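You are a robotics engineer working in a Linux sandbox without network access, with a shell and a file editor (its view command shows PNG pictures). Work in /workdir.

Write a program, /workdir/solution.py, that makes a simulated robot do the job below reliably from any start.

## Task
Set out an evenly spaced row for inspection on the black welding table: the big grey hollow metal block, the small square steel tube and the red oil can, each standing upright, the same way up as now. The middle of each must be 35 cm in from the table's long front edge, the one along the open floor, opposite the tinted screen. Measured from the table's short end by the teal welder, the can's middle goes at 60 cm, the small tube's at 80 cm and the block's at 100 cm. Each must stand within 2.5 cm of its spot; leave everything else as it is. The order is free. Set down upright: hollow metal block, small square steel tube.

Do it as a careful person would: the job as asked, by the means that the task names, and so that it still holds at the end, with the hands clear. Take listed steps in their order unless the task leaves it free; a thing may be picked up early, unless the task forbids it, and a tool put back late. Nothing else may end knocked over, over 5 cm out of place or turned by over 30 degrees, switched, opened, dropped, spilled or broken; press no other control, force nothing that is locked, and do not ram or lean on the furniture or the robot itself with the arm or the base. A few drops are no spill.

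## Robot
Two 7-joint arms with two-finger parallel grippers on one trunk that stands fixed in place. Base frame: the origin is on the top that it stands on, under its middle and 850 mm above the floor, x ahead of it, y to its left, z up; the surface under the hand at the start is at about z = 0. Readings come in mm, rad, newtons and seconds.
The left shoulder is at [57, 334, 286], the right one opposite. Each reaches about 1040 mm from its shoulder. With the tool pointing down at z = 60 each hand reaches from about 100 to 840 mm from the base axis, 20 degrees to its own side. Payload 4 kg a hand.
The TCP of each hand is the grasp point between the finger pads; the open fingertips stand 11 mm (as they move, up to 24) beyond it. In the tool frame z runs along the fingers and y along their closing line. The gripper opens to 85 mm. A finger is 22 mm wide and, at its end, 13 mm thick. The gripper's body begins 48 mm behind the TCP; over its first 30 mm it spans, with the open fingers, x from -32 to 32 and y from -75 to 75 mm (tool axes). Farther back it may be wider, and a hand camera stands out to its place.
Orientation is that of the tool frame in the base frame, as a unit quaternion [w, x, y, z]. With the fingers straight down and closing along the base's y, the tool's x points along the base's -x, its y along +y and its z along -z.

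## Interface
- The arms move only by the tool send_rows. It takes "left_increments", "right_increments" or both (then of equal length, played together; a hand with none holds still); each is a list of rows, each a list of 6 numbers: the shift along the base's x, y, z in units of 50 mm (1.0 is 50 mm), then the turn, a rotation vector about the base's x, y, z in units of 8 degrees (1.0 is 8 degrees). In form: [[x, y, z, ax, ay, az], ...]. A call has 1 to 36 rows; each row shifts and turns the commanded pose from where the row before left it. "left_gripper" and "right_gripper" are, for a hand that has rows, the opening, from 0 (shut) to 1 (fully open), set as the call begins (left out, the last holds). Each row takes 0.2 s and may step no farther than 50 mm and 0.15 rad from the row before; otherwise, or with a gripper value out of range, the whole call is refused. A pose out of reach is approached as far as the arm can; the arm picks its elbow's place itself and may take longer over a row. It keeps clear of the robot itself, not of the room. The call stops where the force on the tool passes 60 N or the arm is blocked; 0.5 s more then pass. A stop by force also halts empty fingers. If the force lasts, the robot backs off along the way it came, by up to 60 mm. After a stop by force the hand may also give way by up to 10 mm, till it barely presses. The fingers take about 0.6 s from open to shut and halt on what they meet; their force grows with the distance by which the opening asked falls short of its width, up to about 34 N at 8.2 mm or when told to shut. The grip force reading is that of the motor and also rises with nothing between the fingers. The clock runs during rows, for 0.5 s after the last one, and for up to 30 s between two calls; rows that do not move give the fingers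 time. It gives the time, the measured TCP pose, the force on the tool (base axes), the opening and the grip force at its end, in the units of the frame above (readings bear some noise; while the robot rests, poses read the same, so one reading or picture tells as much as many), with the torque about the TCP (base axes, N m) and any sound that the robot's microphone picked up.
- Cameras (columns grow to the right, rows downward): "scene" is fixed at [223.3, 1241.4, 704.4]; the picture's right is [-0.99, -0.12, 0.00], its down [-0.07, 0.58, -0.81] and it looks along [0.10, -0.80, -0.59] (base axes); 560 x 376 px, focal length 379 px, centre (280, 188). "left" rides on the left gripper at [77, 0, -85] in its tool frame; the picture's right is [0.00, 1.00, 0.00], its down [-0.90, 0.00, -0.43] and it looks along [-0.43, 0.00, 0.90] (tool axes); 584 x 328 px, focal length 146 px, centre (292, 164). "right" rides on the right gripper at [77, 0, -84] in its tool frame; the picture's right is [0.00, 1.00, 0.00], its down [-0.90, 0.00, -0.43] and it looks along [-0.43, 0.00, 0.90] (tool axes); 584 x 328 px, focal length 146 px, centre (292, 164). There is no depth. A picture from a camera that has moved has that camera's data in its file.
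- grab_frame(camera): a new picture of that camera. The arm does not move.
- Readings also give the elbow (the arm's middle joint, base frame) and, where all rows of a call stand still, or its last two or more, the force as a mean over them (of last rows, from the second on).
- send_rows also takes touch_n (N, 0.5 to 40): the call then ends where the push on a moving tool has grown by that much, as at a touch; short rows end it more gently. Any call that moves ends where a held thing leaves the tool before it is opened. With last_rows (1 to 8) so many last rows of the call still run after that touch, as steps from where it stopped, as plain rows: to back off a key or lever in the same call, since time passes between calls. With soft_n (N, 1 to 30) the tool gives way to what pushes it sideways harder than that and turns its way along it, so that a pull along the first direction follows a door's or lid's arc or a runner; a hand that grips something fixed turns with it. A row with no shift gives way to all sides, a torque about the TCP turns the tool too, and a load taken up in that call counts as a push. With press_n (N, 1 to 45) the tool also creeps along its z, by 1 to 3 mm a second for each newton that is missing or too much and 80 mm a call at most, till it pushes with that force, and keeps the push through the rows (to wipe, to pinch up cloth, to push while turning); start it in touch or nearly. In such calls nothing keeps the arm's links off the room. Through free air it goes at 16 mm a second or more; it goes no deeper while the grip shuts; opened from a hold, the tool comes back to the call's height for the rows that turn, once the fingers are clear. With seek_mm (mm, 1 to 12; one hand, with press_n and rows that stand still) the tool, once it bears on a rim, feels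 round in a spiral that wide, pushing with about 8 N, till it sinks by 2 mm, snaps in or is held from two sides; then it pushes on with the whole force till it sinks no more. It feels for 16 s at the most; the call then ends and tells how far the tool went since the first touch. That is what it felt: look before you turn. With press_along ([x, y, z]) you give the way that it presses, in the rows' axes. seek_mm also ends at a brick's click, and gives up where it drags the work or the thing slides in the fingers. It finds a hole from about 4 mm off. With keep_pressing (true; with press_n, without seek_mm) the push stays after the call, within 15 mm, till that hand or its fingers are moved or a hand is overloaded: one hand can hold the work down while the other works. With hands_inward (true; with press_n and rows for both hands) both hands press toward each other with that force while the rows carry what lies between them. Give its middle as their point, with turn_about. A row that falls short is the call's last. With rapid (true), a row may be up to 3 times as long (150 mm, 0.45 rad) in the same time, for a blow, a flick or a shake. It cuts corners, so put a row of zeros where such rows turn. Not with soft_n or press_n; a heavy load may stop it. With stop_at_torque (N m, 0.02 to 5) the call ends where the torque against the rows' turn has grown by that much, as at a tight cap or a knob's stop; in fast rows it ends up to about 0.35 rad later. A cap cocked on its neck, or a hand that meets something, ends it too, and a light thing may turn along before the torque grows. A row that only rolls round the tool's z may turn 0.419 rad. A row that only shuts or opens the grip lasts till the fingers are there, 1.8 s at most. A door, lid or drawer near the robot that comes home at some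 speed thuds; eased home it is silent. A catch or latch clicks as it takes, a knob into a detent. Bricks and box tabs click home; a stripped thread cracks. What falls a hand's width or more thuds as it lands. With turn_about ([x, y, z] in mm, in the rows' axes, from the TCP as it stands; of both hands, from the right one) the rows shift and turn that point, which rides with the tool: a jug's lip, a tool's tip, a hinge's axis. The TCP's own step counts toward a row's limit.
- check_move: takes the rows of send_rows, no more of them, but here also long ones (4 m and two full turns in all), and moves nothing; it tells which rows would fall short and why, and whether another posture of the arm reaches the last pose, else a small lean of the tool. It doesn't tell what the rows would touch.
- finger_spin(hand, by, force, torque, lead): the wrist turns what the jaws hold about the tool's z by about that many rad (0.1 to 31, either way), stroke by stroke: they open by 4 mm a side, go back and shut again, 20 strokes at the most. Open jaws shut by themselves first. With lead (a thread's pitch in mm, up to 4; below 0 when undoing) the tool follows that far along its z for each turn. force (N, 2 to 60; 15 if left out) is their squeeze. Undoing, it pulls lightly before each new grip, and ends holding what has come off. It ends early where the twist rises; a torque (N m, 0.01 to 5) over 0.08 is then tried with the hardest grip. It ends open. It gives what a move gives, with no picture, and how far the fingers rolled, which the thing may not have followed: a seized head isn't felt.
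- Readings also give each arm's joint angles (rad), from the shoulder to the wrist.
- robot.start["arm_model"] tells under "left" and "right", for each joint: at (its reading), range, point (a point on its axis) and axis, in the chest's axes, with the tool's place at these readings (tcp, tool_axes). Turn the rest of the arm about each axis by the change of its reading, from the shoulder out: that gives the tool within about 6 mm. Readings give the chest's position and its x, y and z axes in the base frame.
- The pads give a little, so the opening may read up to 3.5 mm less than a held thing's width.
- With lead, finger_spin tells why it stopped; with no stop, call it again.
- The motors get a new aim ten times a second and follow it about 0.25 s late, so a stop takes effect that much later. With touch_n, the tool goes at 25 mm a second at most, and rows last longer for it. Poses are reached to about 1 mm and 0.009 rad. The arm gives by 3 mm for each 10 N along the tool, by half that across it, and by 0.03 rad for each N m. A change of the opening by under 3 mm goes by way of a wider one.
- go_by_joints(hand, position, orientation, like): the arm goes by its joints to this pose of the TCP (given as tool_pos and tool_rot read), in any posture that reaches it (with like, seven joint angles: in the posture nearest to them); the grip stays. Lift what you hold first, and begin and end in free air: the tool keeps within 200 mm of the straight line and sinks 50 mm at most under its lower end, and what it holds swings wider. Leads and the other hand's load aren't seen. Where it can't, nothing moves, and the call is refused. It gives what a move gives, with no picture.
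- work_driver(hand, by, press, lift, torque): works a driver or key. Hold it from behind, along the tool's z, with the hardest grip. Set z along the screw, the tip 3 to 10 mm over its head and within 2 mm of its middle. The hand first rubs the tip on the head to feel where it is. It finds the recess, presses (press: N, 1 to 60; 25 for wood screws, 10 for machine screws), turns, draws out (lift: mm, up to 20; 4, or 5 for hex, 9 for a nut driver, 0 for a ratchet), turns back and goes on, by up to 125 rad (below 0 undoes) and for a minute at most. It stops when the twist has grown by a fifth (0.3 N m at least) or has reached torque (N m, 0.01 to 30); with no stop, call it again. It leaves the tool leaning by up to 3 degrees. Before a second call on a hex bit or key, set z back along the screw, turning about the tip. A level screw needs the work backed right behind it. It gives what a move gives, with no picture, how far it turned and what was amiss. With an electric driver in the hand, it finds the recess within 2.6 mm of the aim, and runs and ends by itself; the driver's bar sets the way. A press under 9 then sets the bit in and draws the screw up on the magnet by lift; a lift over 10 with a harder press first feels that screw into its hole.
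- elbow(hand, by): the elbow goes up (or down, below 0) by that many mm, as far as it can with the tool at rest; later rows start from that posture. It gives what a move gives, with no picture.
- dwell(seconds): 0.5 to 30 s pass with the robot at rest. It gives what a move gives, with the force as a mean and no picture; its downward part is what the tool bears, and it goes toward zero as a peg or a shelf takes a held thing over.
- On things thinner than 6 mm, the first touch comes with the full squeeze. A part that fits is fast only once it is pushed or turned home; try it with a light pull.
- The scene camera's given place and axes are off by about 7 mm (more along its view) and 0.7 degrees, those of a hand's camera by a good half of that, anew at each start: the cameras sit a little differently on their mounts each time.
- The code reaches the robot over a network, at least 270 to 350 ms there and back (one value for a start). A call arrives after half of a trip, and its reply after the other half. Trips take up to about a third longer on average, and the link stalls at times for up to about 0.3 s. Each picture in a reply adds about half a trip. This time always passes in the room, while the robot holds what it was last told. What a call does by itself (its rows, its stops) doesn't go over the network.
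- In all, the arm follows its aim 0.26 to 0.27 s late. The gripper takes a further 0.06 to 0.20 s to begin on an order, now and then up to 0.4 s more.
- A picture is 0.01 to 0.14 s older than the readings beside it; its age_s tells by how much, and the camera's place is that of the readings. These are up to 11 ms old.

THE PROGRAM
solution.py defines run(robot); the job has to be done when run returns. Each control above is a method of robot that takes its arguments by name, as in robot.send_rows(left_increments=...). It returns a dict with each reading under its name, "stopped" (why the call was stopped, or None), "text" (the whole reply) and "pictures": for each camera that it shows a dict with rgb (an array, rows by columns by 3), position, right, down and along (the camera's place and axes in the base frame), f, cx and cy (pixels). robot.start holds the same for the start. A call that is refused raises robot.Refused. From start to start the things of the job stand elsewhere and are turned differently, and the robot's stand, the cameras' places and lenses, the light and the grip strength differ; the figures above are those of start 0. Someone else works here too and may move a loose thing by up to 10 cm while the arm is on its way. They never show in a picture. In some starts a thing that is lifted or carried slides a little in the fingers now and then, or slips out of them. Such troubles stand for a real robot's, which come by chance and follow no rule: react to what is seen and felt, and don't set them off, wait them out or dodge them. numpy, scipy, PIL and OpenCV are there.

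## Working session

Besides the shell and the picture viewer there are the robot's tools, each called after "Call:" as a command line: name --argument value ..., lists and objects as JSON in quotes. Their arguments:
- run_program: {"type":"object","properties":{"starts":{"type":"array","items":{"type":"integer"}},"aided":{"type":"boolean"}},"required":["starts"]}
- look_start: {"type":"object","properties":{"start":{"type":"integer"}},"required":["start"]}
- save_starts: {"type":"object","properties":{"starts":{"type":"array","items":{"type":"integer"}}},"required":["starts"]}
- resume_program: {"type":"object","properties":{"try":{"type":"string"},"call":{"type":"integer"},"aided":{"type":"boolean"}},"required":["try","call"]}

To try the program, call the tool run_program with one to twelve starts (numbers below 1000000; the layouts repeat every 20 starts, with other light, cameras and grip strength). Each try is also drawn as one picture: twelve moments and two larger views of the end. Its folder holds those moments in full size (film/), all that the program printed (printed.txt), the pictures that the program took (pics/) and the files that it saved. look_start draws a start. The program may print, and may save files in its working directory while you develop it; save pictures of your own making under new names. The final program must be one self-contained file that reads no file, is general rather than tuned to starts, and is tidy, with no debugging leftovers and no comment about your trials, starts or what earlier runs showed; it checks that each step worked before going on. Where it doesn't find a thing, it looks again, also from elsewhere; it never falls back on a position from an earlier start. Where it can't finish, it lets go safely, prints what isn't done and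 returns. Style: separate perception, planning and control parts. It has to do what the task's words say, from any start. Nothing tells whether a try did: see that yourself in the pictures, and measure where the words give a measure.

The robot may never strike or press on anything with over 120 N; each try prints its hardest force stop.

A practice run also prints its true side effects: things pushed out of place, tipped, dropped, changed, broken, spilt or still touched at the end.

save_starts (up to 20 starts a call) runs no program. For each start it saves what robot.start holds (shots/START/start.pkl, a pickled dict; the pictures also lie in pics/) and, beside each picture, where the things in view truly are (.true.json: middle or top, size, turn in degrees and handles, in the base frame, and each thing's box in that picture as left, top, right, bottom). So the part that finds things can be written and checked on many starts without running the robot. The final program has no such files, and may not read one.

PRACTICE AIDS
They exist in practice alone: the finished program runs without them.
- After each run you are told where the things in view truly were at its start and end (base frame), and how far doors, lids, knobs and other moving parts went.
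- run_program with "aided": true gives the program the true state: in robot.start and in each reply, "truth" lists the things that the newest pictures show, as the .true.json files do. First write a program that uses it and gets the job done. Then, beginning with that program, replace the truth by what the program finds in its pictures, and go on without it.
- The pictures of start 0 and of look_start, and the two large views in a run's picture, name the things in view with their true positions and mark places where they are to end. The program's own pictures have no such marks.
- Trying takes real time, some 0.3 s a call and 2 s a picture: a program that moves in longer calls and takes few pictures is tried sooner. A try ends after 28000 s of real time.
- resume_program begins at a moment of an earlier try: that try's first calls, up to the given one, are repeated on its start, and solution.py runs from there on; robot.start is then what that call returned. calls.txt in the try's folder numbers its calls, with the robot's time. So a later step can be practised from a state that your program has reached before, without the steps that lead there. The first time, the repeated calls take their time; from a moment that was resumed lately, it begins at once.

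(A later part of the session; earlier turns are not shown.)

```bash
cd /workdir && ls -la . dev runs | head -80 && wc -l dev/p_*.py && cat dev/p_head.py dev/p_see.py
```

```text
.:
total 76
drwxr-xr-x  7 agent agent  4096 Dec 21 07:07 .
drwxr-xr-x 22 root  root   4096 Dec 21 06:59 ..
drwxr-xr-x  2 agent agent  4096 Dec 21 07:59 dev
drwxr-xr-x  2 agent agent  4096 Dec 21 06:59 pics
drwxr-xr-x 10 agent agent  4096 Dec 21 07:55 runs
drwxr-xr-x 22 agent agent  4096 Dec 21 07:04 shots
-rw-r--r--  1 agent agent 45160 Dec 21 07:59 solution.py
drwxr-xr-x  3 agent agent  4096 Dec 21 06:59 start0

dev:
total 11940
drwxr-xr-x 2 agent agent    4096 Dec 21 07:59 .
drwxr-xr-x 7 agent agent    4096 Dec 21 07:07 ..
-rw-r--r-- 1 agent agent 1532766 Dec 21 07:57 a.png
-rw-r--r-- 1 agent agent     178 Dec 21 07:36 build.py
-rw-r--r-- 1 agent agent 4055651 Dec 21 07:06 hands.png
-rw-r--r-- 1 agent agent    2154 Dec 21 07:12 lib.py
-rw-r--r-- 1 agent agent    5918 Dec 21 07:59 p_ctrl.py
-rw-r--r-- 1 agent agent    2507 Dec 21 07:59 p_debug.py
-rw-r--r-- 1 agent agent    1468 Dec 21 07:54 p_exp.py
-rw-r--r-- 1 agent agent    2043 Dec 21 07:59 p_head.py
-rw-r--r-- 1 agent agent   11918 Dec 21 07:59 p_job.py
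-rw-r--r-- 1 agent agent    8356 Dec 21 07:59 p_plan.py
-rw-r--r-- 1 agent agent   11254 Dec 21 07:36 p_see.py
-rw-r--r-- 1 agent agent    3164 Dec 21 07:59 p_table.py
-rw-r--r-- 1 agent agent 3272514 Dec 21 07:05 scenes0.png
-rw-r--r-- 1 agent agent 3258605 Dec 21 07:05 scenes1.png
-rw-r--r-- 1 agent agent     650 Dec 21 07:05 summ.py
-rw-r--r-- 1 agent agent    1315 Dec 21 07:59 t_plan.py
-rw-r--r-- 1 agent agent    1251 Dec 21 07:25 t_see.py
-rw-r--r-- 1 agent agent    1213 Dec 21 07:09 util.py

runs:
total 40
drwxr-xr-x 10 agent agent 4096 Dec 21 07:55 .
drwxr-xr-x  7 agent agent 4096 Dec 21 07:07 ..
drwxr-xr-x  3 agent agent 4096 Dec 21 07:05 002_start7
drwxr-xr-x  4 agent agent 4096 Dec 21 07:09 003_start0
drwxr-xr-x  4 agent agent 4096 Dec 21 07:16 004_start0
drwxr-xr-x  4 agent agent 4096 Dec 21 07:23 005_start3
drwxr-xr-x  4 agent agent 4096 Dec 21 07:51 006_start0
drwxr-xr-x  4 agent agent 4096 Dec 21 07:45 006_start3
drwxr-xr-x  4 agent agent 4096 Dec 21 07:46 006_start8
drwxr-xr-x  4 agent agent 4096 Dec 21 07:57 007_start20
  140 dev/p_ctrl.py
   41 dev/p_debug.py
   32 dev/p_exp.py
   71 dev/p_head.py
  269 dev/p_job.py
  186 dev/p_plan.py
  220 dev/p_see.py
   64 dev/p_table.py
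 1023 total
"""Set the oil can, the small tube and the hollow block in a row on the welding table.

Units are mm, degrees, newtons and seconds, in the robot's base frame.
The parts: description of the job, perception, planning, control, and the job's steps.
"""
import itertools
from dataclasses import dataclass, replace

import cv2
import numpy as np
from scipy.ndimage import map_coordinates
from scipy.optimize import least_squares, minimize
from scipy.spatial.transform import Rotation


# ======================================================================================
# The job
# ======================================================================================

@dataclass(frozen=True)
class Kind:
    """One of the things to be set out."""
    name: str
    width: float        # side of its square, or its diameter
    height: float
    wall: float         # 0 for the closed, round can
    weight: float
    grip_depth: float   # of the TCP below its top
    from_end: float     # its spot, measured from the table's short end

    @property
    def is_round(self):
        return self.wall == 0

    @property
    def radius(self):
        """Of the circle round its footprint."""
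        return self.width / 2 if self.is_round else self.width / np.sqrt(2)


CAN = Kind("oil can", 66, 176, 0, 2.8, 104, 600)
TUBE = Kind("small square tube", 40, 60, 3, 2.0, 20, 800)
BLOCK = Kind("hollow metal block", 80, 96, 4, 9.2, 22, 1000)
KINDS = (CAN, TUBE, BLOCK)
FROM_FRONT = 350
CAN_CAP_HEIGHT = 46


@dataclass
class Thing:
    """Where a thing was seen."""
    kind: Kind
    xy: np.ndarray
    top: float
    yaw: float = 0.0
    score: float = 0.0


def heading(angle):
    """Level unit vector at this angle from the x axis."""
    return np.array([np.cos(np.radians(angle)), np.sin(np.radians(angle))])


def wrap(angle, period=360.0):
    return (angle + period / 2) % period - period / 2


def at_height(xy, z):
    xy = np.asarray(xy, float)
    return np.concatenate([xy, np.broadcast_to(z, xy.shape[:-1])[..., None]], axis=-1)


# ======================================================================================
# Perception
# ======================================================================================

class View:
    """A hand camera's picture, with the places of the camera and of the fingers."""

    def __init__(self, picture, tool_pos, tool_axes, opening, mount_error=np.zeros(3)):
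        rgb = picture["rgb"].astype(np.float32)
        self.grey = np.sqrt(rgb.mean(axis=2) / 255)
        excess = rgb[..., 0] - rgb[..., 1:].max(axis=2)
        self.red = np.clip(excess / (0.3 * rgb[..., 0] + 35), 0, 1)
        self.axes = np.array([picture["right"], picture["down"], picture["along"]], float)
        self.f = picture["f"]
        self.centre = np.array([picture["cx"], picture["cy"]]) - 0.5
        self.tool_pos, self.tool_axes, self.opening = tool_pos, tool_axes, opening
        self.position = np.array(picture["position"], float) + tool_axes @ mount_error

    def project(self, points):
        local = (points - self.position) @ self.axes.T
        return self.centre + self.f * local[..., :2] / np.maximum(local[..., 2:], 1e-3)

    def moved_to_height(self, thing, top):
        """The thing, slid along the line of sight until its top is at this height."""
        share = (top - self.position[2]) / (thing.top - self.position[2])
        return replace(thing, xy=self.position[:2] + share * (thing.xy - self.position[:2]), top=top)

    def pixel_size(self, point):
        """Length that one pixel covers at this point."""
        return max((point - self.position) @ self.axes[2], 1.0) / self.f

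    def shows(self, points):
        """Whether points lie in the picture and are not behind the gripper."""
        pixels = self.project(points)
        inside = np.all((pixels > 1) & (pixels < np.array(self.grey.shape[::-1]) - 2), axis=-1)
        eye = (self.position - self.tool_pos) @ self.tool_axes
        rays = (points - self.position) @ self.tool_axes
        share = (11 - eye[0]) / np.minimum(rays[..., 0], -1e-6)
        side, depth = np.abs(eye[1] + share * rays[..., 1]), eye[2] + share * rays[..., 2]
        gap, tip = self.opening / 2, 16 if self.opening > 82 else 28
        finger = (depth < tip) & (side > 0.85 * gap - 2) & (side < gap + 18 + 0.9 * (tip - depth))
        palm = (depth < -32) & (side < 100)
        return inside & ~((share < 1) & (finger | palm))

    def sample(self, image, points):
        pixels = self.project(points)
        return map_coordinates(image, [pixels[..., 1], pixels[..., 0]], order=1, mode="nearest")

    def top_view(self, image, middle, z, reach, step):
        """The image laid onto a level plane: its cells' places, values and visibility."""
        ticks = step * np.arange(-int(reach / step), int(reach / step) + 1)
        xy = middle + np.stack(np.meshgrid(ticks, ticks, indexing="ij"), axis=-1)
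        points = at_height(xy, z)
        pixels = np.clip(self.project(points), -10, 10000).astype(np.float32)
        return xy, cv2.remap(image, pixels, None, cv2.INTER_LINEAR), self.shows(points)


def shifted(image, cells, axis):
    return np.roll(image, int(round(cells)), axis)


def turned(image, angle):
    """A square top view, with all in it turned about its middle."""
    middle = (len(image) - 1) / 2
    matrix = cv2.getRotationMatrix2D((middle, middle), angle, 1)
    return cv2.warpAffine(image.astype(np.float32), matrix, image.shape)


def rim_contrast(rim, inside, outside):
    """How much a rim stands out. It must from the bore; glare outside it is tolerated."""
    return np.minimum(rim - inside, rim - outside + 0.5 * (rim - inside))


def rim_candidates(view, kind, middle, reach, top, count=5):
    """Places near `middle` where bright lines form a square of the right size."""
    half = (kind.width - kind.wall) / 2
    pixel = view.pixel_size(at_height(middle, top))
    step = half / np.ceil(half / np.clip(0.7 * pixel, 1.2, 2.5))
    cells, aside = half / step, (kind.wall / 2 + 2.2 * pixel + 1) / step
    run = int(0.8 * cells) | 1
    xy, level, visible = view.top_view(view.grey, middle, top, reach + kind.radius + 15, step)
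    within = np.linalg.norm(xy - middle, axis=-1) < reach
    found = []
    for yaw in np.arange(0, 90, 7.5):
        grey, seen = turned(level, -yaw), turned(visible, -yaw) > 0.9
        parts = []
        for axis in (0, 1):
            across, along = ((3, 1), (run, 1)) if axis == 0 else ((1, 3), (1, run))
            crest = cv2.dilate(grey, np.ones(across, np.uint8))
            for sign in (-1, 1):
                line = rim_contrast(crest, shifted(grey, sign * aside, axis),
                                    shifted(grey, -sign * aside, axis))
                line = np.where(seen, np.clip(line, -0.05, 0.25), 0.03).astype(np.float32)
                line = shifted(cv2.blur(line, along), -sign * cells, axis)
                parts += [shifted(line, end * 0.45 * cells, 1 - axis) for end in (-1, 1)]
        score = turned(np.sort(np.stack(parts, axis=-1))[..., :4].mean(axis=-1), yaw)
        peaks = within & (score > 0.035) & (score == cv2.dilate(score, np.ones((9, 9), np.uint8)))
        found += [Thing(kind, place, top, yaw, value) for place, value in zip(xy[peaks], score[peaks])]
    best = []
    for thing in sorted(found, key=lambda t: -t.score):
        if len(best) < count and all(np.linalg.norm(thing.xy - t.xy) > 8 for t in best):
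            best.append(thing)
    return best


def rim_points(kind, xy, top, yaw):
    """Points along the middle of a rim's four sides, and the outward directions there."""
    half = (kind.width - kind.wall) / 2
    outward = np.array([heading(yaw + 90 * k) for k in range(4)])
    sideways = np.roll(outward, 1, axis=0)
    places = xy + half * (outward[:, None] + np.linspace(-0.75, 0.75, 14)[:, None] * sideways[:, None])
    return at_height(places, top), at_height(np.repeat(outward[:, None], 14, axis=1), 0.0)


def fit_rim(view, guess):
    """Refine a rim's place, height and turn, and score it by its weaker stretches."""
    kind = guess.kind
    pixel = view.pixel_size(at_height(guess.xy, guess.top))
    aside = kind.wall / 2 + 2 * pixel
    start = np.array([*guess.xy, guess.top, guess.yaw])
    if view.shows(rim_points(kind, guess.xy, guess.top, guess.yaw)[0]).mean(axis=1).min() < 0.3:
        return replace(guess, score=0.0)
    sight = (guess.xy - view.position[:2]) / (guess.top - view.position[2])

    def pose(change):
        rise = 2 * change[2]
        return start + [*(change[:2] + rise * sight), rise, change[3] * 60 / kind.width]

    def contrast(change, image):
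        x, y, top, yaw = pose(change)
        points, outward = rim_points(kind, np.array([x, y]), top, yaw)
        bands = np.array([-aside, -kind.wall / 3, 0, kind.wall / 3, aside])[:, None, None, None]
        levels = view.sample(image, points + bands * outward)
        return levels[1:4].mean(axis=0), levels[0], levels[4], points

    def cost(change, image, seen):
        rim, inside, outside, _ = contrast(change, image)
        return -(rim - 0.5 * (inside + outside))[seen].mean()

    change = np.zeros(4)
    for image, spread in ((cv2.GaussianBlur(view.grey, (0, 0), 1.2), 2.0), (view.grey, 0.7)):
        seen = view.shows(contrast(change, image)[3])
        if not seen.any():
            return replace(guess, score=0.0)
        simplex = change + np.vstack([np.zeros(4), spread * np.eye(4)])
        change = minimize(cost, change, (image, seen), "Nelder-Mead",
                          options=dict(initial_simplex=simplex, xatol=0.05, fatol=1e-4)).x
    rim, inside, outside, _ = contrast(change, view.grey)
    x, y, top, yaw = pose(change)
    score = np.quantile(rim_contrast(rim, inside, outside)[seen], 0.15)
    return Thing(kind, np.array([x, y]), top, wrap(yaw, 90), score)


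def cap_outline(view, xy, top):
    """Points on the outline of an upright can's cap, and the outward directions there."""
    radius = CAN.width / 2
    toward = view.position[:2] - xy
    distance = np.linalg.norm(toward)
    facing = np.degrees(np.arctan2(toward[1], toward[0]))
    hidden = np.degrees(np.arccos(min(radius / max(distance, 1e-6), 1)))
    angles = facing + np.linspace(hidden, 360 - hidden, 30)
    heights = np.full(30, top - 1.5)
    flank = top - np.linspace(6, CAN_CAP_HEIGHT - 6, 6)
    angles = np.concatenate([angles, np.repeat(angles[[0, -1]], 6)])
    heights = np.concatenate([heights, flank, flank])
    outward = heading(angles).T
    points = at_height(xy + radius * outward, heights)
    weights = np.concatenate([np.ones(30), np.full(12, np.sin(np.radians(hidden)))])
    return points, at_height(outward, 0.0), weights


def fit_cap(view, guess):
    """Refine the place and height of the can's red cap, and score its outline."""
    pixel = view.pixel_size(at_height(guess.xy, guess.top))
    sight = (guess.xy - view.position[:2]) / (guess.top - view.position[2])

    def pose(change):
        return guess.xy + change[:2] + 2 * change[2] * sight, guess.top + 2 * change[2]

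    def contrast(change, image, aside):
        points, outward, weights = cap_outline(view, *pose(change))
        weights = weights * view.shows(points)
        step = view.sample(image, points - aside * outward) - view.sample(image, points + aside * outward)
        return (step * weights).sum() / max(weights.sum(), 20)

    change = np.zeros(3)
    for blur, spread in ((6.0, 8.0), (1.5, 2.0)):
        image = cv2.GaussianBlur(view.red, (0, 0), max(blur / pixel, 0.8))
        simplex = change + np.vstack([np.zeros(3), spread * np.eye(3)])
        change = minimize(lambda c: -contrast(c, image, blur + pixel), change, method="Nelder-Mead",
                          options=dict(initial_simplex=simplex, xatol=0.1, fatol=1e-4)).x
    return Thing(CAN, *pose(change), score=contrast(change, view.red, 1.5 + 1.5 * pixel))


def cap_candidates(view, middle, reach, top):
    """Places near `middle` where a red patch is large enough to be the can's cap."""
    xy, red, seen = view.top_view(view.red, middle, top, reach + CAN.width, 2.0)
    patch = ((red > 0.4) & seen).astype(np.uint8)
    contours = cv2.findContours(patch, cv2.RETR_EXTERNAL, cv2.CHAIN_APPROX_SIMPLE)[0]
    for contour in contours:
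        cv2.fillConvexPoly(patch, cv2.convexHull(contour), 1)
    room = 2.0 * cv2.distanceTransform(patch, cv2.DIST_L2, 5)
    peaks = (room == cv2.dilate(room, np.ones((25, 25), np.uint8))) & (room > 0.25 * CAN.width)
    places = xy[peaks][np.argsort(-room[peaks])]
    return [Thing(CAN, place, top) for place in places[:4] if np.linalg.norm(place - middle) < reach]


def find_upright(view, kind, middle, reach, top=None):
    """The upright thing of this kind within `reach` of `middle`, or None."""
    top = kind.height + 3 if top is None else top
    if kind.is_round:
        fits = [fit_cap(view, guess) for guess in cap_candidates(view, middle, reach, top)]
    else:
        fits = [fit_rim(view, guess) for guess in rim_candidates(view, kind, middle, reach, top)]
    leeway = 12 + 0.05 * (view.position[2] - top)
    least = 0.45 if kind.is_round else 0.06
    fits = [fit for fit in fits if fit.score > least and abs(fit.top - top) < leeway]
    return max(fits, key=lambda fit: fit.score, default=None)
```

```bash
cd /workdir && cat dev/p_table.py dev/p_plan.py
```

```text
FRONT, END = 180.0, -90.0   # rough outward directions of the two table edges that count


def find_table_edge(view, outward):
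    """Points on the straight edge where the dark, perforated top gives way to the floor."""
    step, reach = 2.5, 520
    middle = view.position[:2]
    _, level, visible = view.top_view(view.grey, middle, 0.0, reach, step)
    disc = cv2.getStructuringElement(cv2.MORPH_ELLIPSE, (17, 17))
    plain = cv2.morphologyEx(level, cv2.MORPH_OPEN, disc)
    holes = cv2.blur((level - plain > 0.15).astype(np.float32), (21, 21))
    best = None
    for angle in outward + np.arange(-15, 15.1, 1.0):
        floor, dots, seen = (turned(image, -angle) for image in (plain, holes, visible))
        seen = (shifted(seen, 8, 0) > 0.9) & (shifted(seen, -8, 0) > 0.9)
        rise = np.minimum(shifted(floor, -2, 0), shifted(floor, -8, 0)) - shifted(floor, 2, 0)
        support = seen & (rise > 0.05) & (shifted(dots, 14, 0) > 0.02 + shifted(dots, -14, 0))
        votes = (support * np.minimum(rise, 0.2)).sum(axis=1)
        row = int(votes.argmax())
        if best is None or votes[row] > best[0]:
            best = votes[row], angle, row, np.flatnonzero(support[row])
    _, angle, row, columns = best
    if len(columns) * step < 120:
        return None
    half = len(level) // 2
    line = middle + step * ((row - half) * heading(angle) + (columns - half)[:, None] * heading(angle + 90))
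    offsets = np.arange(-10, 10.1, 0.5)
    across = line[:, None] + offsets[:, None] * heading(angle)
    profiles = view.sample(view.grey, at_height(across, 0.0)) ** 2
    steepest = (profiles[:, 8:] - profiles[:, :-8]).argmax(axis=1) + 4
    points = across[np.arange(len(line)), steepest]
    is_straight = np.median(np.abs(offsets[steepest] - np.median(offsets[steepest]))) < 2.5
    is_outside_robot = np.median(points @ heading(outward)) > (0 if outward == FRONT else 380)
    return points if is_straight and is_outside_robot else None


@dataclass
class Table:
    """The corner between the front edge and the welder's end, and how the table is turned."""
    corner: np.ndarray
    yaw: float

    def spot(self, from_end):
        return self.corner + FROM_FRONT * heading(self.yaw) + from_end * heading(self.yaw + 90)


def fit_table(edges):
    """The table from (outward, points) sightings; None until each edge is confirmed."""
    def misses(values, sightings):
        return [(points - values[:2]) @ heading(outward + values[2]) for outward, points in sightings]

    sightings = list(edges)
    while all(sum(outward == side for outward, _ in sightings) >= 2 for side in (FRONT, END)):
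        corner = [np.median([points[:, axis].mean() for outward, points in sightings if outward == side])
                  for axis, side in enumerate((FRONT, END))]
        values = least_squares(lambda v: np.concatenate(misses(v, sightings)), [*corner, 0.0],
                               loss="soft_l1", f_scale=6).x
        errors = [np.median(np.abs(miss)) for miss in misses(values, sightings)]
        if max(errors) < 12:
            return Table(values[:2], values[2])
        sightings.pop(int(np.argmax(errors)))
    return None


# ======================================================================================
# Planning
# ======================================================================================

SIDES = {"left": 1, "right": -1}
TRAVEL_HEIGHT = 240     # an empty hand passes over the can here
CARRY_GAP = 45          # under a carried thing; clears the fixture pins and the torch's nozzle
FULL_OPENING = 85.0


@dataclass
class Pose:
    """A hand that points down. Its camera looks along `yaw`; `lean` tips the fingers that way."""
    pos: np.ndarray
    yaw: float
    lean: float = 0.0

    @property
    def axes(self):
        turn = Rotation.from_euler("ZY", [self.yaw, -self.lean], degrees=True)
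        return turn.as_matrix() * [-1, 1, -1]

    @property
    def is_sideways(self):
        return self.lean < -45

    def at(self, xy=None, z=None):
        return replace(self, pos=at_height(self.pos[:2] if xy is None else xy,
                                           self.pos[2] if z is None else z))

    def toward(self, other, share):
        return Pose(*(a + share * (b - a) for a, b in
                      ((self.pos, other.pos), (self.yaw, other.yaw), (self.lean, other.lean))))


class Reach:
    """What one arm reaches with its elbow up."""

    def __init__(self, name, model, chest):
        points = np.array(model["point"]) + chest
        self.side = SIDES[name]
        self.shoulder = np.append(points[0, :2], points[1, 2])
        self.upper_arm = np.linalg.norm(points[3] - points[1])
        self.forearm = np.linalg.norm(points[5] - points[3])
        self.hand = np.linalg.norm(np.array(model["tcp"]) + chest - points[5])

    def bearing(self, xy):
        offset = xy[:2] - self.shoulder[:2]
        return np.degrees(np.arctan2(offset[1], offset[0]))

    def unwound(self, pose, roll=0.0):
        """The pose, with whole turns added to its yaw so that the last joint is near `roll`."""
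        middle = self.bearing(pose.pos) + self.side * (180 - roll)
        return replace(pose, yaw=middle + wrap(pose.yaw - middle))

    def ease(self, pose):
        """1 for a pose well inside the joints' ranges, 0 or less for one at their limits."""
        axes = pose.axes
        to_wrist = pose.pos - self.hand * axes[:, 2] - self.shoulder
        span = np.linalg.norm(to_wrist)
        stretch = min(span - 262, self.upper_arm + self.forearm - 18 - span) / 45
        if stretch <= 0:
            return stretch
        ahead = to_wrist / span
        up = np.array([0, 0, 1.0]) - ahead[2] * ahead
        along = (self.upper_arm ** 2 - self.forearm ** 2 + span ** 2) / (2 * span)
        elbow = along * ahead + np.sqrt(self.upper_arm ** 2 - along ** 2) * up / np.linalg.norm(up)
        hinge = np.cross(to_wrist - elbow, axes[:, 2]) * (-1 if pose.is_sideways else 1)
        bend = np.degrees(np.arctan2(np.linalg.norm(hinge), (to_wrist - elbow) @ axes[:, 2]))
        roll = angle_between(hinge, -axes[:, 1])
        twist = angle_between(hinge, np.cross([0, 0, 1.0], ahead))
        return min(1.0, stretch, (bend - 12) / 15, (110 - bend) / 20, (160 - roll) / 25,
                   ((140 if pose.is_sideways else 80) - twist) / 30)

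    def staging(self, sideways):
        """A pose in free air, and rough joint angles, to point down or sideways from."""
        bearing = -40 * self.side
        distance, z, lean, bend = (700, 400, -80, -0.6) if sideways else (420, 300, 0, 1.3)
        pose = Pose(at_height(self.shoulder[:2] + distance * heading(bearing), z), bearing + 180, lean)
        return self.unwound(pose), [np.radians(40), 0.35, 0, 1.75, 0, bend, 0]


def angle_between(a, b):
    return np.degrees(np.arctan2(np.linalg.norm(np.cross(a, b)), a @ b))


def opening_for(kind):
    return min(FULL_OPENING, kind.width + 24)


def leans_for(kind):
    """The can's cap comes off when it is squeezed, so the can is taken by its body, from the side."""
    return (-80, -86) if kind.is_round else (0, 10, -10, 20, -20)


def grip_pose(xy, z, yaw, lean):
    """The hand round a thing; from the side it stays a little short, so that its palm is clear."""
    pose = Pose(at_height(xy, z), yaw, lean)
    return pose.at(xy + 4 * heading(yaw)) if pose.is_sideways else pose


def hand_spheres(opening):
    """The hand as spheres in its own axes: x, y, z and radius."""
    gap = opening / 2
    half = [(0, gap + 6, 10, 12), (0, gap + 12, -18, 16), (0, gap + 14, -50, 20),
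            (0, 35, -75, 33), (80, 22, -92, 26)]
    stem = [(0, 0, -110, 42), (0, 0, -160, 48), (0, 0, -210, 50), (0, 0, -260, 55), (0, 0, -310, 62)]
    return np.array(half + [(x, -y, z, radius) for x, y, z, radius in half] + stem, float)


def hand_clearance(pose, opening, posts):
    """Least distance between the hand and upright posts, each given as x, y, radius and top."""
    spheres = hand_spheres(opening)
    centres = pose.pos + spheres[:, :3] @ pose.axes.T
    aside = np.linalg.norm(centres[:, None, :2] - posts[:, :2], axis=-1) - posts[:, 2]
    above = centres[:, 2:] - posts[:, 3]
    return (np.hypot(np.maximum(aside, 0), np.maximum(above, 0)) - spheres[:, 3:]).min()


def load_clearance(kind, xy, foot, posts):
    """Least distance between a thing, with its foot at this height, and the posts."""
    aside = np.linalg.norm(xy - posts[:, :2], axis=-1) - posts[:, 2] - kind.radius
    return np.maximum(aside, foot - posts[:, 3]).min()


@dataclass
class Transfer:
    """How one hand takes a thing and where it sets it down."""
    hand: str
    grasp: Pose
    place: Pose
    cost: float


def plan_transfers(thing, spot, table_yaw, reaches, posts):
    """Ways to bring an upright thing to a spot, the best first."""
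    kind, opening = thing.kind, opening_for(thing.kind)
    grasp_yaws = np.arange(0, 360, 15) if kind.is_round else thing.yaw + np.arange(0, 360, 90)

    def rated(reach, xy, z, yaws, lean):
        for yaw in yaws:
            pose = reach.unwound(grip_pose(xy, z, yaw, lean))
            ease = min(reach.ease(pose), reach.ease(pose.at(z=TRAVEL_HEIGHT)))
            room = hand_clearance(pose, opening, posts)
            if ease > 0 and room > 2:
                yield pose, 3 * (1 - ease) + max(0, 45 - room) / 8

    plans = []
    for (name, reach), lean in itertools.product(reaches.items(), leans_for(kind)):
        grasps = list(rated(reach, thing.xy, thing.top - kind.grip_depth, grasp_yaws, lean))
        places = list(rated(reach, spot, kind.height - kind.grip_depth,
                            table_yaw + np.arange(0, 360, 15), lean))
        for (grasp, grasp_cost), (place, place_cost) in itertools.product(grasps, places):
            askew = 0 if kind.is_round else abs(wrap(place.yaw - table_yaw, 90)) / 45
            cost = (grasp_cost + place_cost + askew + abs(lean - leans_for(kind)[0]) / 15
                    + abs(place.yaw - grasp.yaw) / 150)
            plans.append(Transfer(name, grasp, place, cost + 0.5 * (name == "right")))
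    return sorted(plans, key=lambda plan: plan.cost)


def plan_carry(kind, start, end, reach, posts):
    """Poses that carry a held thing from above `start` to above `end`: straight, round or over."""
    hang = kind.height - kind.grip_depth
    line = end.pos[:2] - start.pos[:2]
    normal = np.array([-line[1], line[0]]) / max(np.linalg.norm(line), 1)
    needed = min(20, 0.9 * min(hand_clearance(p, kind.width, posts) for p in (start, end)),
                 0.9 * min(load_clearance(kind, p.pos[:2], 0, posts) for p in (start, end)))

    def free(pose):
        return (reach.ease(pose) > 0 and hand_clearance(pose, kind.width, posts) >= needed
                and load_clearance(kind, pose.pos[:2], pose.pos[2] - hang, posts) >= needed)

    for gap in (CARRY_GAP, 90, 130, 210):
        first, last = start.at(z=hang + gap), end.at(z=hang + gap)
        for detour, share in [(0, 0.5)] + list(itertools.product((35, -35, 70, -70, 110, -110), (0.5, 0.2, 0.8))):
            via = first.toward(last, share)
            route = [first, via.at(via.pos[:2] + detour * normal), last] if detour else [first, last]
            if all(free(a.toward(b, part)) for a, b in zip(route, route[1:]) for part in np.linspace(0, 1, 15)):
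                return route
    return None


def spot_is_free(kind, spot, others):
    return all(np.linalg.norm(spot - other.xy) > kind.radius + other.kind.radius + 20 for other in others)
```

```bash
cd /workdir && cat dev/p_ctrl.py dev/p_job.py; cat dev/p_debug.py dev/build.py
```

```text
# ======================================================================================
# Control
# ======================================================================================

class Setback(Exception):
    """A step did not work out; the job looks again and goes on from what it sees."""


class Arm:
    """Moves one arm and keeps its latest readings."""
    ROW_TIME = 0.2
    ROWS_PER_CALL = 36

    def __init__(self, robot, name):
        self.robot, self.name, self.reading = robot, name, robot.start
        self.reach = Reach(name, robot.start["arm_model"][name], np.array(robot.start["chest position"]))
        self.mount_error = np.zeros(3)
        self.calibrated = False
        self.parked = False

    def read(self, what):
        return np.array(self.reading[f"{self.name}_{what}"], float)

    @property
    def axes(self):
        return Rotation.from_quat(np.roll(self.read("tool_rot"), -1)).as_matrix()

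    @property
    def pose(self):
        axes = self.axes
        yaw = np.degrees(np.arctan2(-axes[0, 1], axes[1, 1]))
        lean = np.degrees(np.arctan2(axes[:2, 2] @ heading(yaw), -axes[2, 2]))
        roll = np.degrees(self.read("joint angles")[6])
        return self.reach.unwound(Pose(self.read("tool_pos"), yaw, lean), roll)

    @property
    def opening(self):
        return float(self.read("opening"))

    def look(self):
        picture = self.robot.grab_frame(camera=self.name)["pictures"][self.name]
        return View(picture, self.read("tool_pos"), self.axes, self.opening, self.mount_error)

    def rows_through(self, poses):
        rows, pos, axes = [], self.read("tool_pos"), self.axes
        for pose in poses:
            turn = Rotation.from_matrix(pose.axes @ axes.T).as_rotvec(degrees=True)
            rows.append([*((pose.pos - pos) / 50).tolist(), *(turn / 8).tolist()])
            pos, axes = pose.pos, pose.axes
        return rows

    def send(self, rows, **options):
        """Play the rows; gives the reason if they were stopped."""
        for first in range(0, len(rows), self.ROWS_PER_CALL):
            part = {f"{self.name}_increments": rows[first:first + self.ROWS_PER_CALL]}
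            self.reading = self.robot.send_rows(**part, **options)
            if self.reading["stopped"]:
                return self.reading["stopped"]
        return None

    def can_reach(self, poses):
        stages, last = [], self.pose
        for pose in poses:
            stages += [last.toward(pose, share) for share in (1 / 3, 2 / 3, 1)]
            last = pose
        reply = self.robot.check_move(**{f"{self.name}_increments": self.rows_through(stages)})
        return "every row is in reach" in reply["text"]

    def move(self, goal, speed=200):
        """Go straight to a pose, starting and ending gently."""
        start = self.pose
        turn = np.hypot(goal.yaw - start.yaw, goal.lean - start.lean)
        seconds = max(np.linalg.norm(goal.pos - start.pos) / speed, turn / min(38, 0.3 * speed))
        count = int(np.ceil(seconds / self.ROW_TIME)) + 3
        steps = np.minimum(np.minimum(np.arange(1, count + 1), np.arange(count, 0, -1)), 3)
        shares = np.cumsum(steps) / steps.sum()
        self.parked = False
        stopped = self.send(self.rows_through([start.toward(goal, share) for share in shares]))
        if stopped:
            raise Setback(f"the {self.name} arm was stopped: {stopped}")
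        end = self.pose
        if np.linalg.norm(end.pos - goal.pos) > 8 or abs(wrap(end.yaw - goal.yaw)) > 4:
            raise Setback(f"the {self.name} arm fell short of its aim")

    def settle(self, goal, within):
        """Correct what is left of the error in a pose."""
        for _ in range(3):
            pose = self.pose
            if np.linalg.norm(pose.pos[:2] - goal.pos[:2]) < within and abs(pose.yaw - goal.yaw) < within:
                break
            self.move(goal, speed=100)

    def lower(self, z, touch):
        """Go straight down to a height; gives the reason if something stopped that."""
        drop = self.pose.pos[2] - z
        count = int(np.ceil(abs(drop) / 5)) + 1
        return self.send([[0, 0, -drop / count / 50, 0, 0, 0]] * count, touch_n=touch)

    def rise(self, z):
        if self.pose.pos[2] < z - 3:
            self.move(self.pose.at(z=z), speed=120)

    def take_posture(self, sideways):
        """Bring the elbow upright and the wrist into the bend for pointing down or sideways."""
        self.rise(TRAVEL_HEIGHT + 40)
        pose, joints = self.reach.staging(sideways)
        orientation = np.roll(Rotation.from_matrix(pose.axes).as_quat(), 1)
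        self.parked = False
        try:
            self.reading = self.robot.go_by_joints(hand=self.name, position=pose.pos.tolist(),
                                                   orientation=orientation.tolist(), like=joints)
        except self.robot.Refused:
            self.move(self.reach.staging(self.pose.is_sideways)[0])
        if np.linalg.norm(self.pose.pos - pose.pos) > 10:
            self.move(pose)

    def travel(self, goal):
        """Go to a pose over the top of all that stands on the table."""
        goal = self.reach.unwound(goal)
        if goal.is_sideways != self.pose.is_sideways:
            self.take_posture(goal.is_sideways)
        self.rise(TRAVEL_HEIGHT)
        self.move(goal.at(z=max(goal.pos[2], TRAVEL_HEIGHT)))
        if goal.pos[2] < TRAVEL_HEIGHT:
            self.move(goal, speed=120)

    def grip(self, opening):
        self.send([[0] * 6], **{f"{self.name}_gripper": opening / FULL_OPENING})

    def holds(self, kind):
        return kind.width - 5 < self.opening < kind.width + 4

    def park(self):
        """Go out of the other arm's way."""
        if not self.parked:
            side = self.reach.side
            self.travel(Pose(at_height(self.reach.shoulder[:2] + [240, side * 220], 330), side * 90))
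            self.parked = True


# ======================================================================================
# The steps of the job
# ======================================================================================

# Hand, x, y and yaw for looks from above, and the table edges that each should show.
EDGE_LOOKS = (("right", 130, -600, -135, (FRONT, END)), ("right", 20, -660, -180, (FRONT, END)),
              ("left", 230, 100, 90, (FRONT,)), ("right", 60, -680, -160, (FRONT, END)),
              ("right", 200, -620, -200, (END,)), ("right", -40, -600, -220, (FRONT, END)),
              ("left", 200, 560, 120, (FRONT,)))
THING_LOOKS = (("left", 300, 50, 180), ("left", 470, 100, 180), ("left", 200, -20, 180),
               ("left", 350, -130, 90), ("left", 400, 250, 90), ("left", 330, 50, 20),
               ("right", 450, -250, -90), ("left", 550, 350, 180), ("right", 330, -200, -180))
LOOK_HEIGHT = 340
GOOD_ENOUGH = 11        # from its spot, as the cameras measure it
TRIES_PER_THING = 8


class Job:
    def __init__(self, robot):
        self.robot = robot
        self.arms = {name: Arm(robot, name) for name in SIDES}
        self.table = None
        self.things = {}
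        self.tries = dict.fromkeys(KINDS, 0)

    def use(self, name):
        """One arm, with the other out of its way."""
        for other in self.arms.values():
            if other.name != name:
                other.park()
        return self.arms[name]

    def others(self, kind):
        return [thing for thing in self.things.values() if thing.kind != kind]

    def posts(self, kind):
        """All that the hand has to keep clear of while it deals with this kind."""
        posts = [(*thing.xy, thing.kind.radius, thing.top) for thing in self.others(kind)]
        posts += [(*arm.reach.shoulder[:2], 62, 400) for arm in self.arms.values()]
        return np.array(posts + [(0, 0, 55, 150)], float)

    # ---- looking ---------------------------------------------------------------------

    def look_from(self, name, x, y, yaw):
        arm = self.arms[name] if abs(y) > 500 else self.use(name)
        arm.travel(Pose(np.array([x, y, LOOK_HEIGHT], float), yaw))
        return arm.look()

    def measure_table(self):
        edges = []
        for index, (name, x, y, yaw, sides) in enumerate(EDGE_LOOKS):
            view = self.look_from(name, x, y, yaw)
            found = [(side, find_table_edge(view, side)) for side in sides]
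            edges += [(side, points) for side, points in found if points is not None]
            self.table = fit_table(edges) if index >= 2 else None
            if self.table:
                return
        raise Setback("the table's edges were not found")

    def note(self, view, kind, middle, reach):
        """Look for a thing in a view from afar, and remember it if it is there."""
        thing = find_upright(view, kind, middle, reach)
        if thing:
            self.things[kind] = view.moved_to_height(thing, np.clip(thing.top, kind.height, kind.height + 8))
        return thing

    def note_others(self, view, kind):
        for other in self.others(kind):
            if view.shows(at_height(other.xy, other.top)):
                self.note(view, other.kind, other.xy, 120)

    def survey(self):
        """Look from one place after another until all things have been seen."""
        for look in THING_LOOKS:
            missing = [kind for kind in KINDS if kind not in self.things]
            if not missing:
                return
            view = self.look_from(*look)
            for kind in missing:
                self.note(view, kind, view.position[:2], 420)

    def sight(self, arm, thing, reach):
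        """Measure a thing from close by."""
        view = arm.look()
        seen = find_upright(view, thing.kind, thing.xy, reach, thing.top)
        if seen is None:
            del self.things[thing.kind]
            raise Setback(f"the {thing.kind.name} is not where it was")
        self.things[thing.kind] = seen
        return seen, view

    def calibrate(self, arm, thing, yaw):
        """Find how far the camera sits off its given place, from two looks a quarter turn apart."""
        arm.mount_error = np.zeros(3)
        last = arm.reach.unwound(Pose(at_height(thing.xy, TRAVEL_HEIGHT - 20), yaw))
        first = max((replace(last, yaw=last.yaw + turn) for turn in (90, -90)), key=arm.reach.ease)
        sightings, axes = [], []
        for pose in (first, last):
            arm.travel(pose)
            thing, _ = self.sight(arm, thing, 120)
            sightings.append(thing)
            axes.append(arm.axes[:2, :2])
        error = np.linalg.solve(axes[0] - axes[1], sightings[1].xy - sightings[0].xy)
        if np.linalg.norm(error) > 11 or abs(wrap(sightings[1].yaw - sightings[0].yaw, 90)) > 2.5:
            raise Setback(f"the {thing.kind.name} moved between two looks")
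        arm.mount_error, arm.calibrated = np.append(error, 0), True
        return replace(thing, xy=thing.xy + axes[1] @ error)

    # ---- one transfer ----------------------------------------------------------------

    def choose_transfer(self, thing, spot):
        reaches = {name: arm.reach for name, arm in self.arms.items()}
        posts = self.posts(thing.kind)
        fresh = set()
        for plan in plan_transfers(thing, spot, self.table.yaw, reaches, posts)[:40]:
            route = plan_carry(thing.kind, plan.grasp, plan.place, reaches[plan.hand], posts)
            if route is None:
                continue
            arm = self.use(plan.hand)
            poses = [plan.grasp.at(z=TRAVEL_HEIGHT), plan.grasp, *route, plan.place]
            if arm.pose.is_sideways == plan.grasp.is_sideways and arm.can_reach(poses):
                return arm, plan
            if plan.hand not in fresh:
                fresh.add(plan.hand)
                arm.take_posture(plan.grasp.is_sideways)
                if arm.can_reach(poses):
                    return arm, plan
        raise Setback(f"no hand can bring the {thing.kind.name} to its spot")

    def approach(self, arm, thing, grasp):
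        """Bring the open fingers down round a thing, looking again at each stage."""
        kind = thing.kind
        play = (opening_for(kind) - kind.width) / 2

        def aimed(z, back=0):
            yaw = grasp.yaw + (0 if kind.is_round else wrap(thing.yaw - grasp.yaw, 90))
            return grip_pose(thing.xy + back * heading(yaw), z, yaw, grasp.lean)

        def seen_again(reach, leeway):
            seen, view = self.sight(arm, thing, reach)
            if np.linalg.norm(seen.xy - thing.xy) > leeway:
                raise Setback(f"the {kind.name} has been moved")
            return seen, view

        if arm.opening < opening_for(kind) - 2 or arm.opening > opening_for(kind) + 2:
            arm.grip(opening_for(kind))
        if play < 5 and not arm.calibrated:
            thing = self.calibrate(arm, thing, grasp.yaw)
        arm.travel(aimed(thing.top + 75, back=80 if grasp.is_sideways else 0))
        thing, view = seen_again(130, 25)
        self.note_others(view, kind)
        arm.move(aimed(thing.top + 32), speed=80)
        thing, _ = seen_again(130, 12)
        arm.settle(aimed(arm.pose.pos[2]), within=play / 4)
        self.feel_down(arm, kind, thing.top - (20 if grasp.is_sideways else 0))
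        seen_again(25, 8)
        self.feel_down(arm, kind, thing.top - kind.grip_depth)

    def feel_down(self, arm, kind, z):
        if arm.lower(z, touch=4):
            arm.calibrated = False
            raise Setback(f"the fingers met something on their way down to the {kind.name}")

    def carry(self, arm, kind, place):
        """Lift the held thing and bring it above its spot."""
        route = plan_carry(kind, arm.pose, place, arm.reach, self.posts(kind))
        if route is None:
            raise Setback(f"there is no free way for the {kind.name}")
        for pose in route:
            arm.move(pose, speed=90)
            if not arm.holds(kind):
                raise Setback(f"the {kind.name} slipped out")

    def set_down(self, arm, kind):
        """Lower a held thing until it stands; it may hang lower than it was gripped."""
        lowest = max(kind.height - kind.grip_depth - 12, 26)
        for _ in range(4):
            before = arm.pose.pos[2]
            stopped = arm.lower(lowest, touch=4)
            if not stopped or not arm.holds(kind) or before - arm.pose.pos[2] < 2.5:
                return

    def let_go(self, arm, kind):
        """Set down and release what the hand holds, and take the hand straight up."""
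        if arm.holds(kind) and arm.read("grip_force") > 8:
            self.set_down(arm, kind)
        if arm.opening > kind.width - 5:
            arm.grip(opening_for(kind))
        arm.rise(TRAVEL_HEIGHT)
        if arm.opening < FULL_OPENING - 2:
            arm.grip(FULL_OPENING)

    def transfer(self, thing, spot):
        kind = thing.kind
        arm, plan = self.choose_transfer(thing, spot)
        try:
            self.approach(arm, thing, plan.grasp)
            del self.things[kind]
            arm.grip(kind.width - 13)
            if not arm.holds(kind):
                raise Setback(f"the fingers did not close on the {kind.name}")
            self.carry(arm, kind, plan.place)
        finally:
            self.let_go(arm, kind)
            if kind not in self.things:
                self.note(arm.look(), kind, arm.pose.pos[:2], 150)

    # ---- the whole row ---------------------------------------------------------------

    def misplaced(self):
        return [kind for kind in KINDS if kind not in self.things
                or np.linalg.norm(self.things[kind].xy - self.table.spot(kind.from_end)) > GOOD_ENOUGH]

    def next_move(self):
        """A thing and where it goes next: to its spot, or aside if all spots are taken."""
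        waiting = [kind for kind in self.misplaced() if kind in self.things and self.tries[kind] < TRIES_PER_THING]
        waiting.sort(key=lambda kind: self.tries[kind] // 3)
        choices = [(kind, kind.from_end) for kind in waiting]
        choices += [(kind, from_end) for kind in waiting[::-1] for from_end in (900, 700, 1100)]
        for kind, from_end in choices:
            spot = self.table.spot(from_end)
            if spot_is_free(kind, spot, self.others(kind)) and np.linalg.norm(spot - self.things[kind].xy) > GOOD_ENOUGH:
                return self.things[kind], spot
        return None

    def inspect(self):
        """Forget what was seen and measure each thing afresh from above its spot."""
        self.things = {}
        for kind in KINDS[::-1]:
            spot = self.table.spot(kind.from_end)
            view = self.look_from("left", *(spot + [20, 0]), 150)
            self.note(view, kind, spot, 120)
        self.survey()

    def work(self):
        self.measure_table()
        for _ in range(4):
            while True:
                try:
                    self.survey()
                    move = self.next_move()
                    if move is None:
                        break
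                    self.tries[move[0].kind] += 1
                    self.transfer(*move)
                except Setback as setback:
                    print(f"Looking again: {setback}.")
            self.inspect()
            if self.next_move() is None:
                return

    def report(self):
        for kind in KINDS:
            if kind not in self.things:
                print(f"NOT DONE: the {kind.name} was not seen standing upright.")
                continue
            off = np.linalg.norm(self.things[kind].xy - self.table.spot(kind.from_end))
            print(f"{'Done' if off < 20 else 'NOT DONE'}: the {kind.name} stands {off:.0f} mm from its spot.")


def run(robot):
    job = Job(robot)
    try:
        job.work()
    except (Setback, robot.Refused) as trouble:
        print(f"NOT DONE: {trouble}.")
    else:
        job.report()

# ---- debug wrapper (development only) ----
import pickle as _pk, sys as _sys, time as _time
_run=run
_N={'penetrating oil can':'can','small square tube':'tube','hollow metal block':'block'}
np.set_printoptions(suppress=True,precision=1,linewidth=200)
class _Spy:
    def __init__(s,r):
        s._r=r; s.start=r.start; s.Refused=r.Refused; s.f=open('trace.txt','w'); s.last=r.start; s.views=[]; s.n=0; s.hand={'left':r.start,'right':r.start}
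    def p(s,*a): print(*a,file=s.f); s.f.flush()
    def __getattr__(s,k):
        def call(**kw):
            r=getattr(s._r,k)(**kw); s.n+=1
            who=[f.f_code.co_name for f in (_sys._getframe(i) for i in range(1,5))]
            if k=='grab_frame':
                c=kw['camera']; tr={_N[t['name']]:t for t in (r.get('truth') or []) if t['name'] in _N}
                s.views.append(dict(n=s.n,cam=c,pic=r['pictures'][c],reading={a:b for a,b in s.last.items() if a.startswith(c)},truth=tr,who=who))
                s.p(s.n,'LOOK',c,who[1:3],' '.join(f"{n}{[int(v) for v in t['centre']]}y{t['yaw']:.0f}t{t['tilt']}" for n,t in tr.items()))
            elif k=='check_move': s.p(s.n,'CHECK',r['text'][:200])
            else:
                s.last=r; h='left' if 'left_increments' in kw or kw.get('hand')=='left' else 'right'
                a=Rotation.from_quat(np.roll(r[h+'_tool_rot'],-1)).as_matrix(); y=np.degrees(np.arctan2(-a[0,1],a[1,1]))
                snd=[l for l in r['text'].split('\n') if 'sound' in l or 'heard' in l]
                s.p(s.n,f"{r['time_s']}",h[0],'<'.join(who[1:4]),r[h+'_tool_pos'],f"y{y:.0f} l{np.degrees(np.arctan2(a[:2,2]@heading(y),-a[2,2])):.0f}",'op',r[h+'_opening'],r[h+'_grip_force'],'Fz',r[h+'_contact_force'][2],'q',np.array(r[h+'_joint angles']),(r['stopped'] or '')[:110],*snd)
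            return r
        return call
def run(robot):
    spy=_Spy(robot); g=globals()
    fu=g['find_upright']; ft=g['fit_table']
    def fu2(view,kind,middle,reach,top=None):
        t=fu(view,kind,middle,reach,top); spy.p('     find',kind.name,reach,None if t is None else (t.xy,round(float(t.top),1),round(float(t.yaw),1),round(float(t.score),2))); return t
    def ft2(e):
        t=ft(e); spy.p('     table',[(o,len(p),p.mean(0)) for o,p in e],t); return t
    g['find_upright']=fu2; g['fit_table']=ft2
    pr=print
    def pr2(*a,**k):
        pr(*a,**k)
        if 'file' not in k: pr('#####',*a,file=spy.f)
    g['print']=pr2
    try: _run(spy)
    finally: _pk.dump(spy.views,open('views.pkl','wb')); spy.f.close()
import sys,os
parts=['head','see','table','plan','ctrl','job']+sys.argv[1:]
open('/workdir/solution.py','w').write(''.join(open(f'/workdir/dev/p_{p}.py').read() for p in parts))
```

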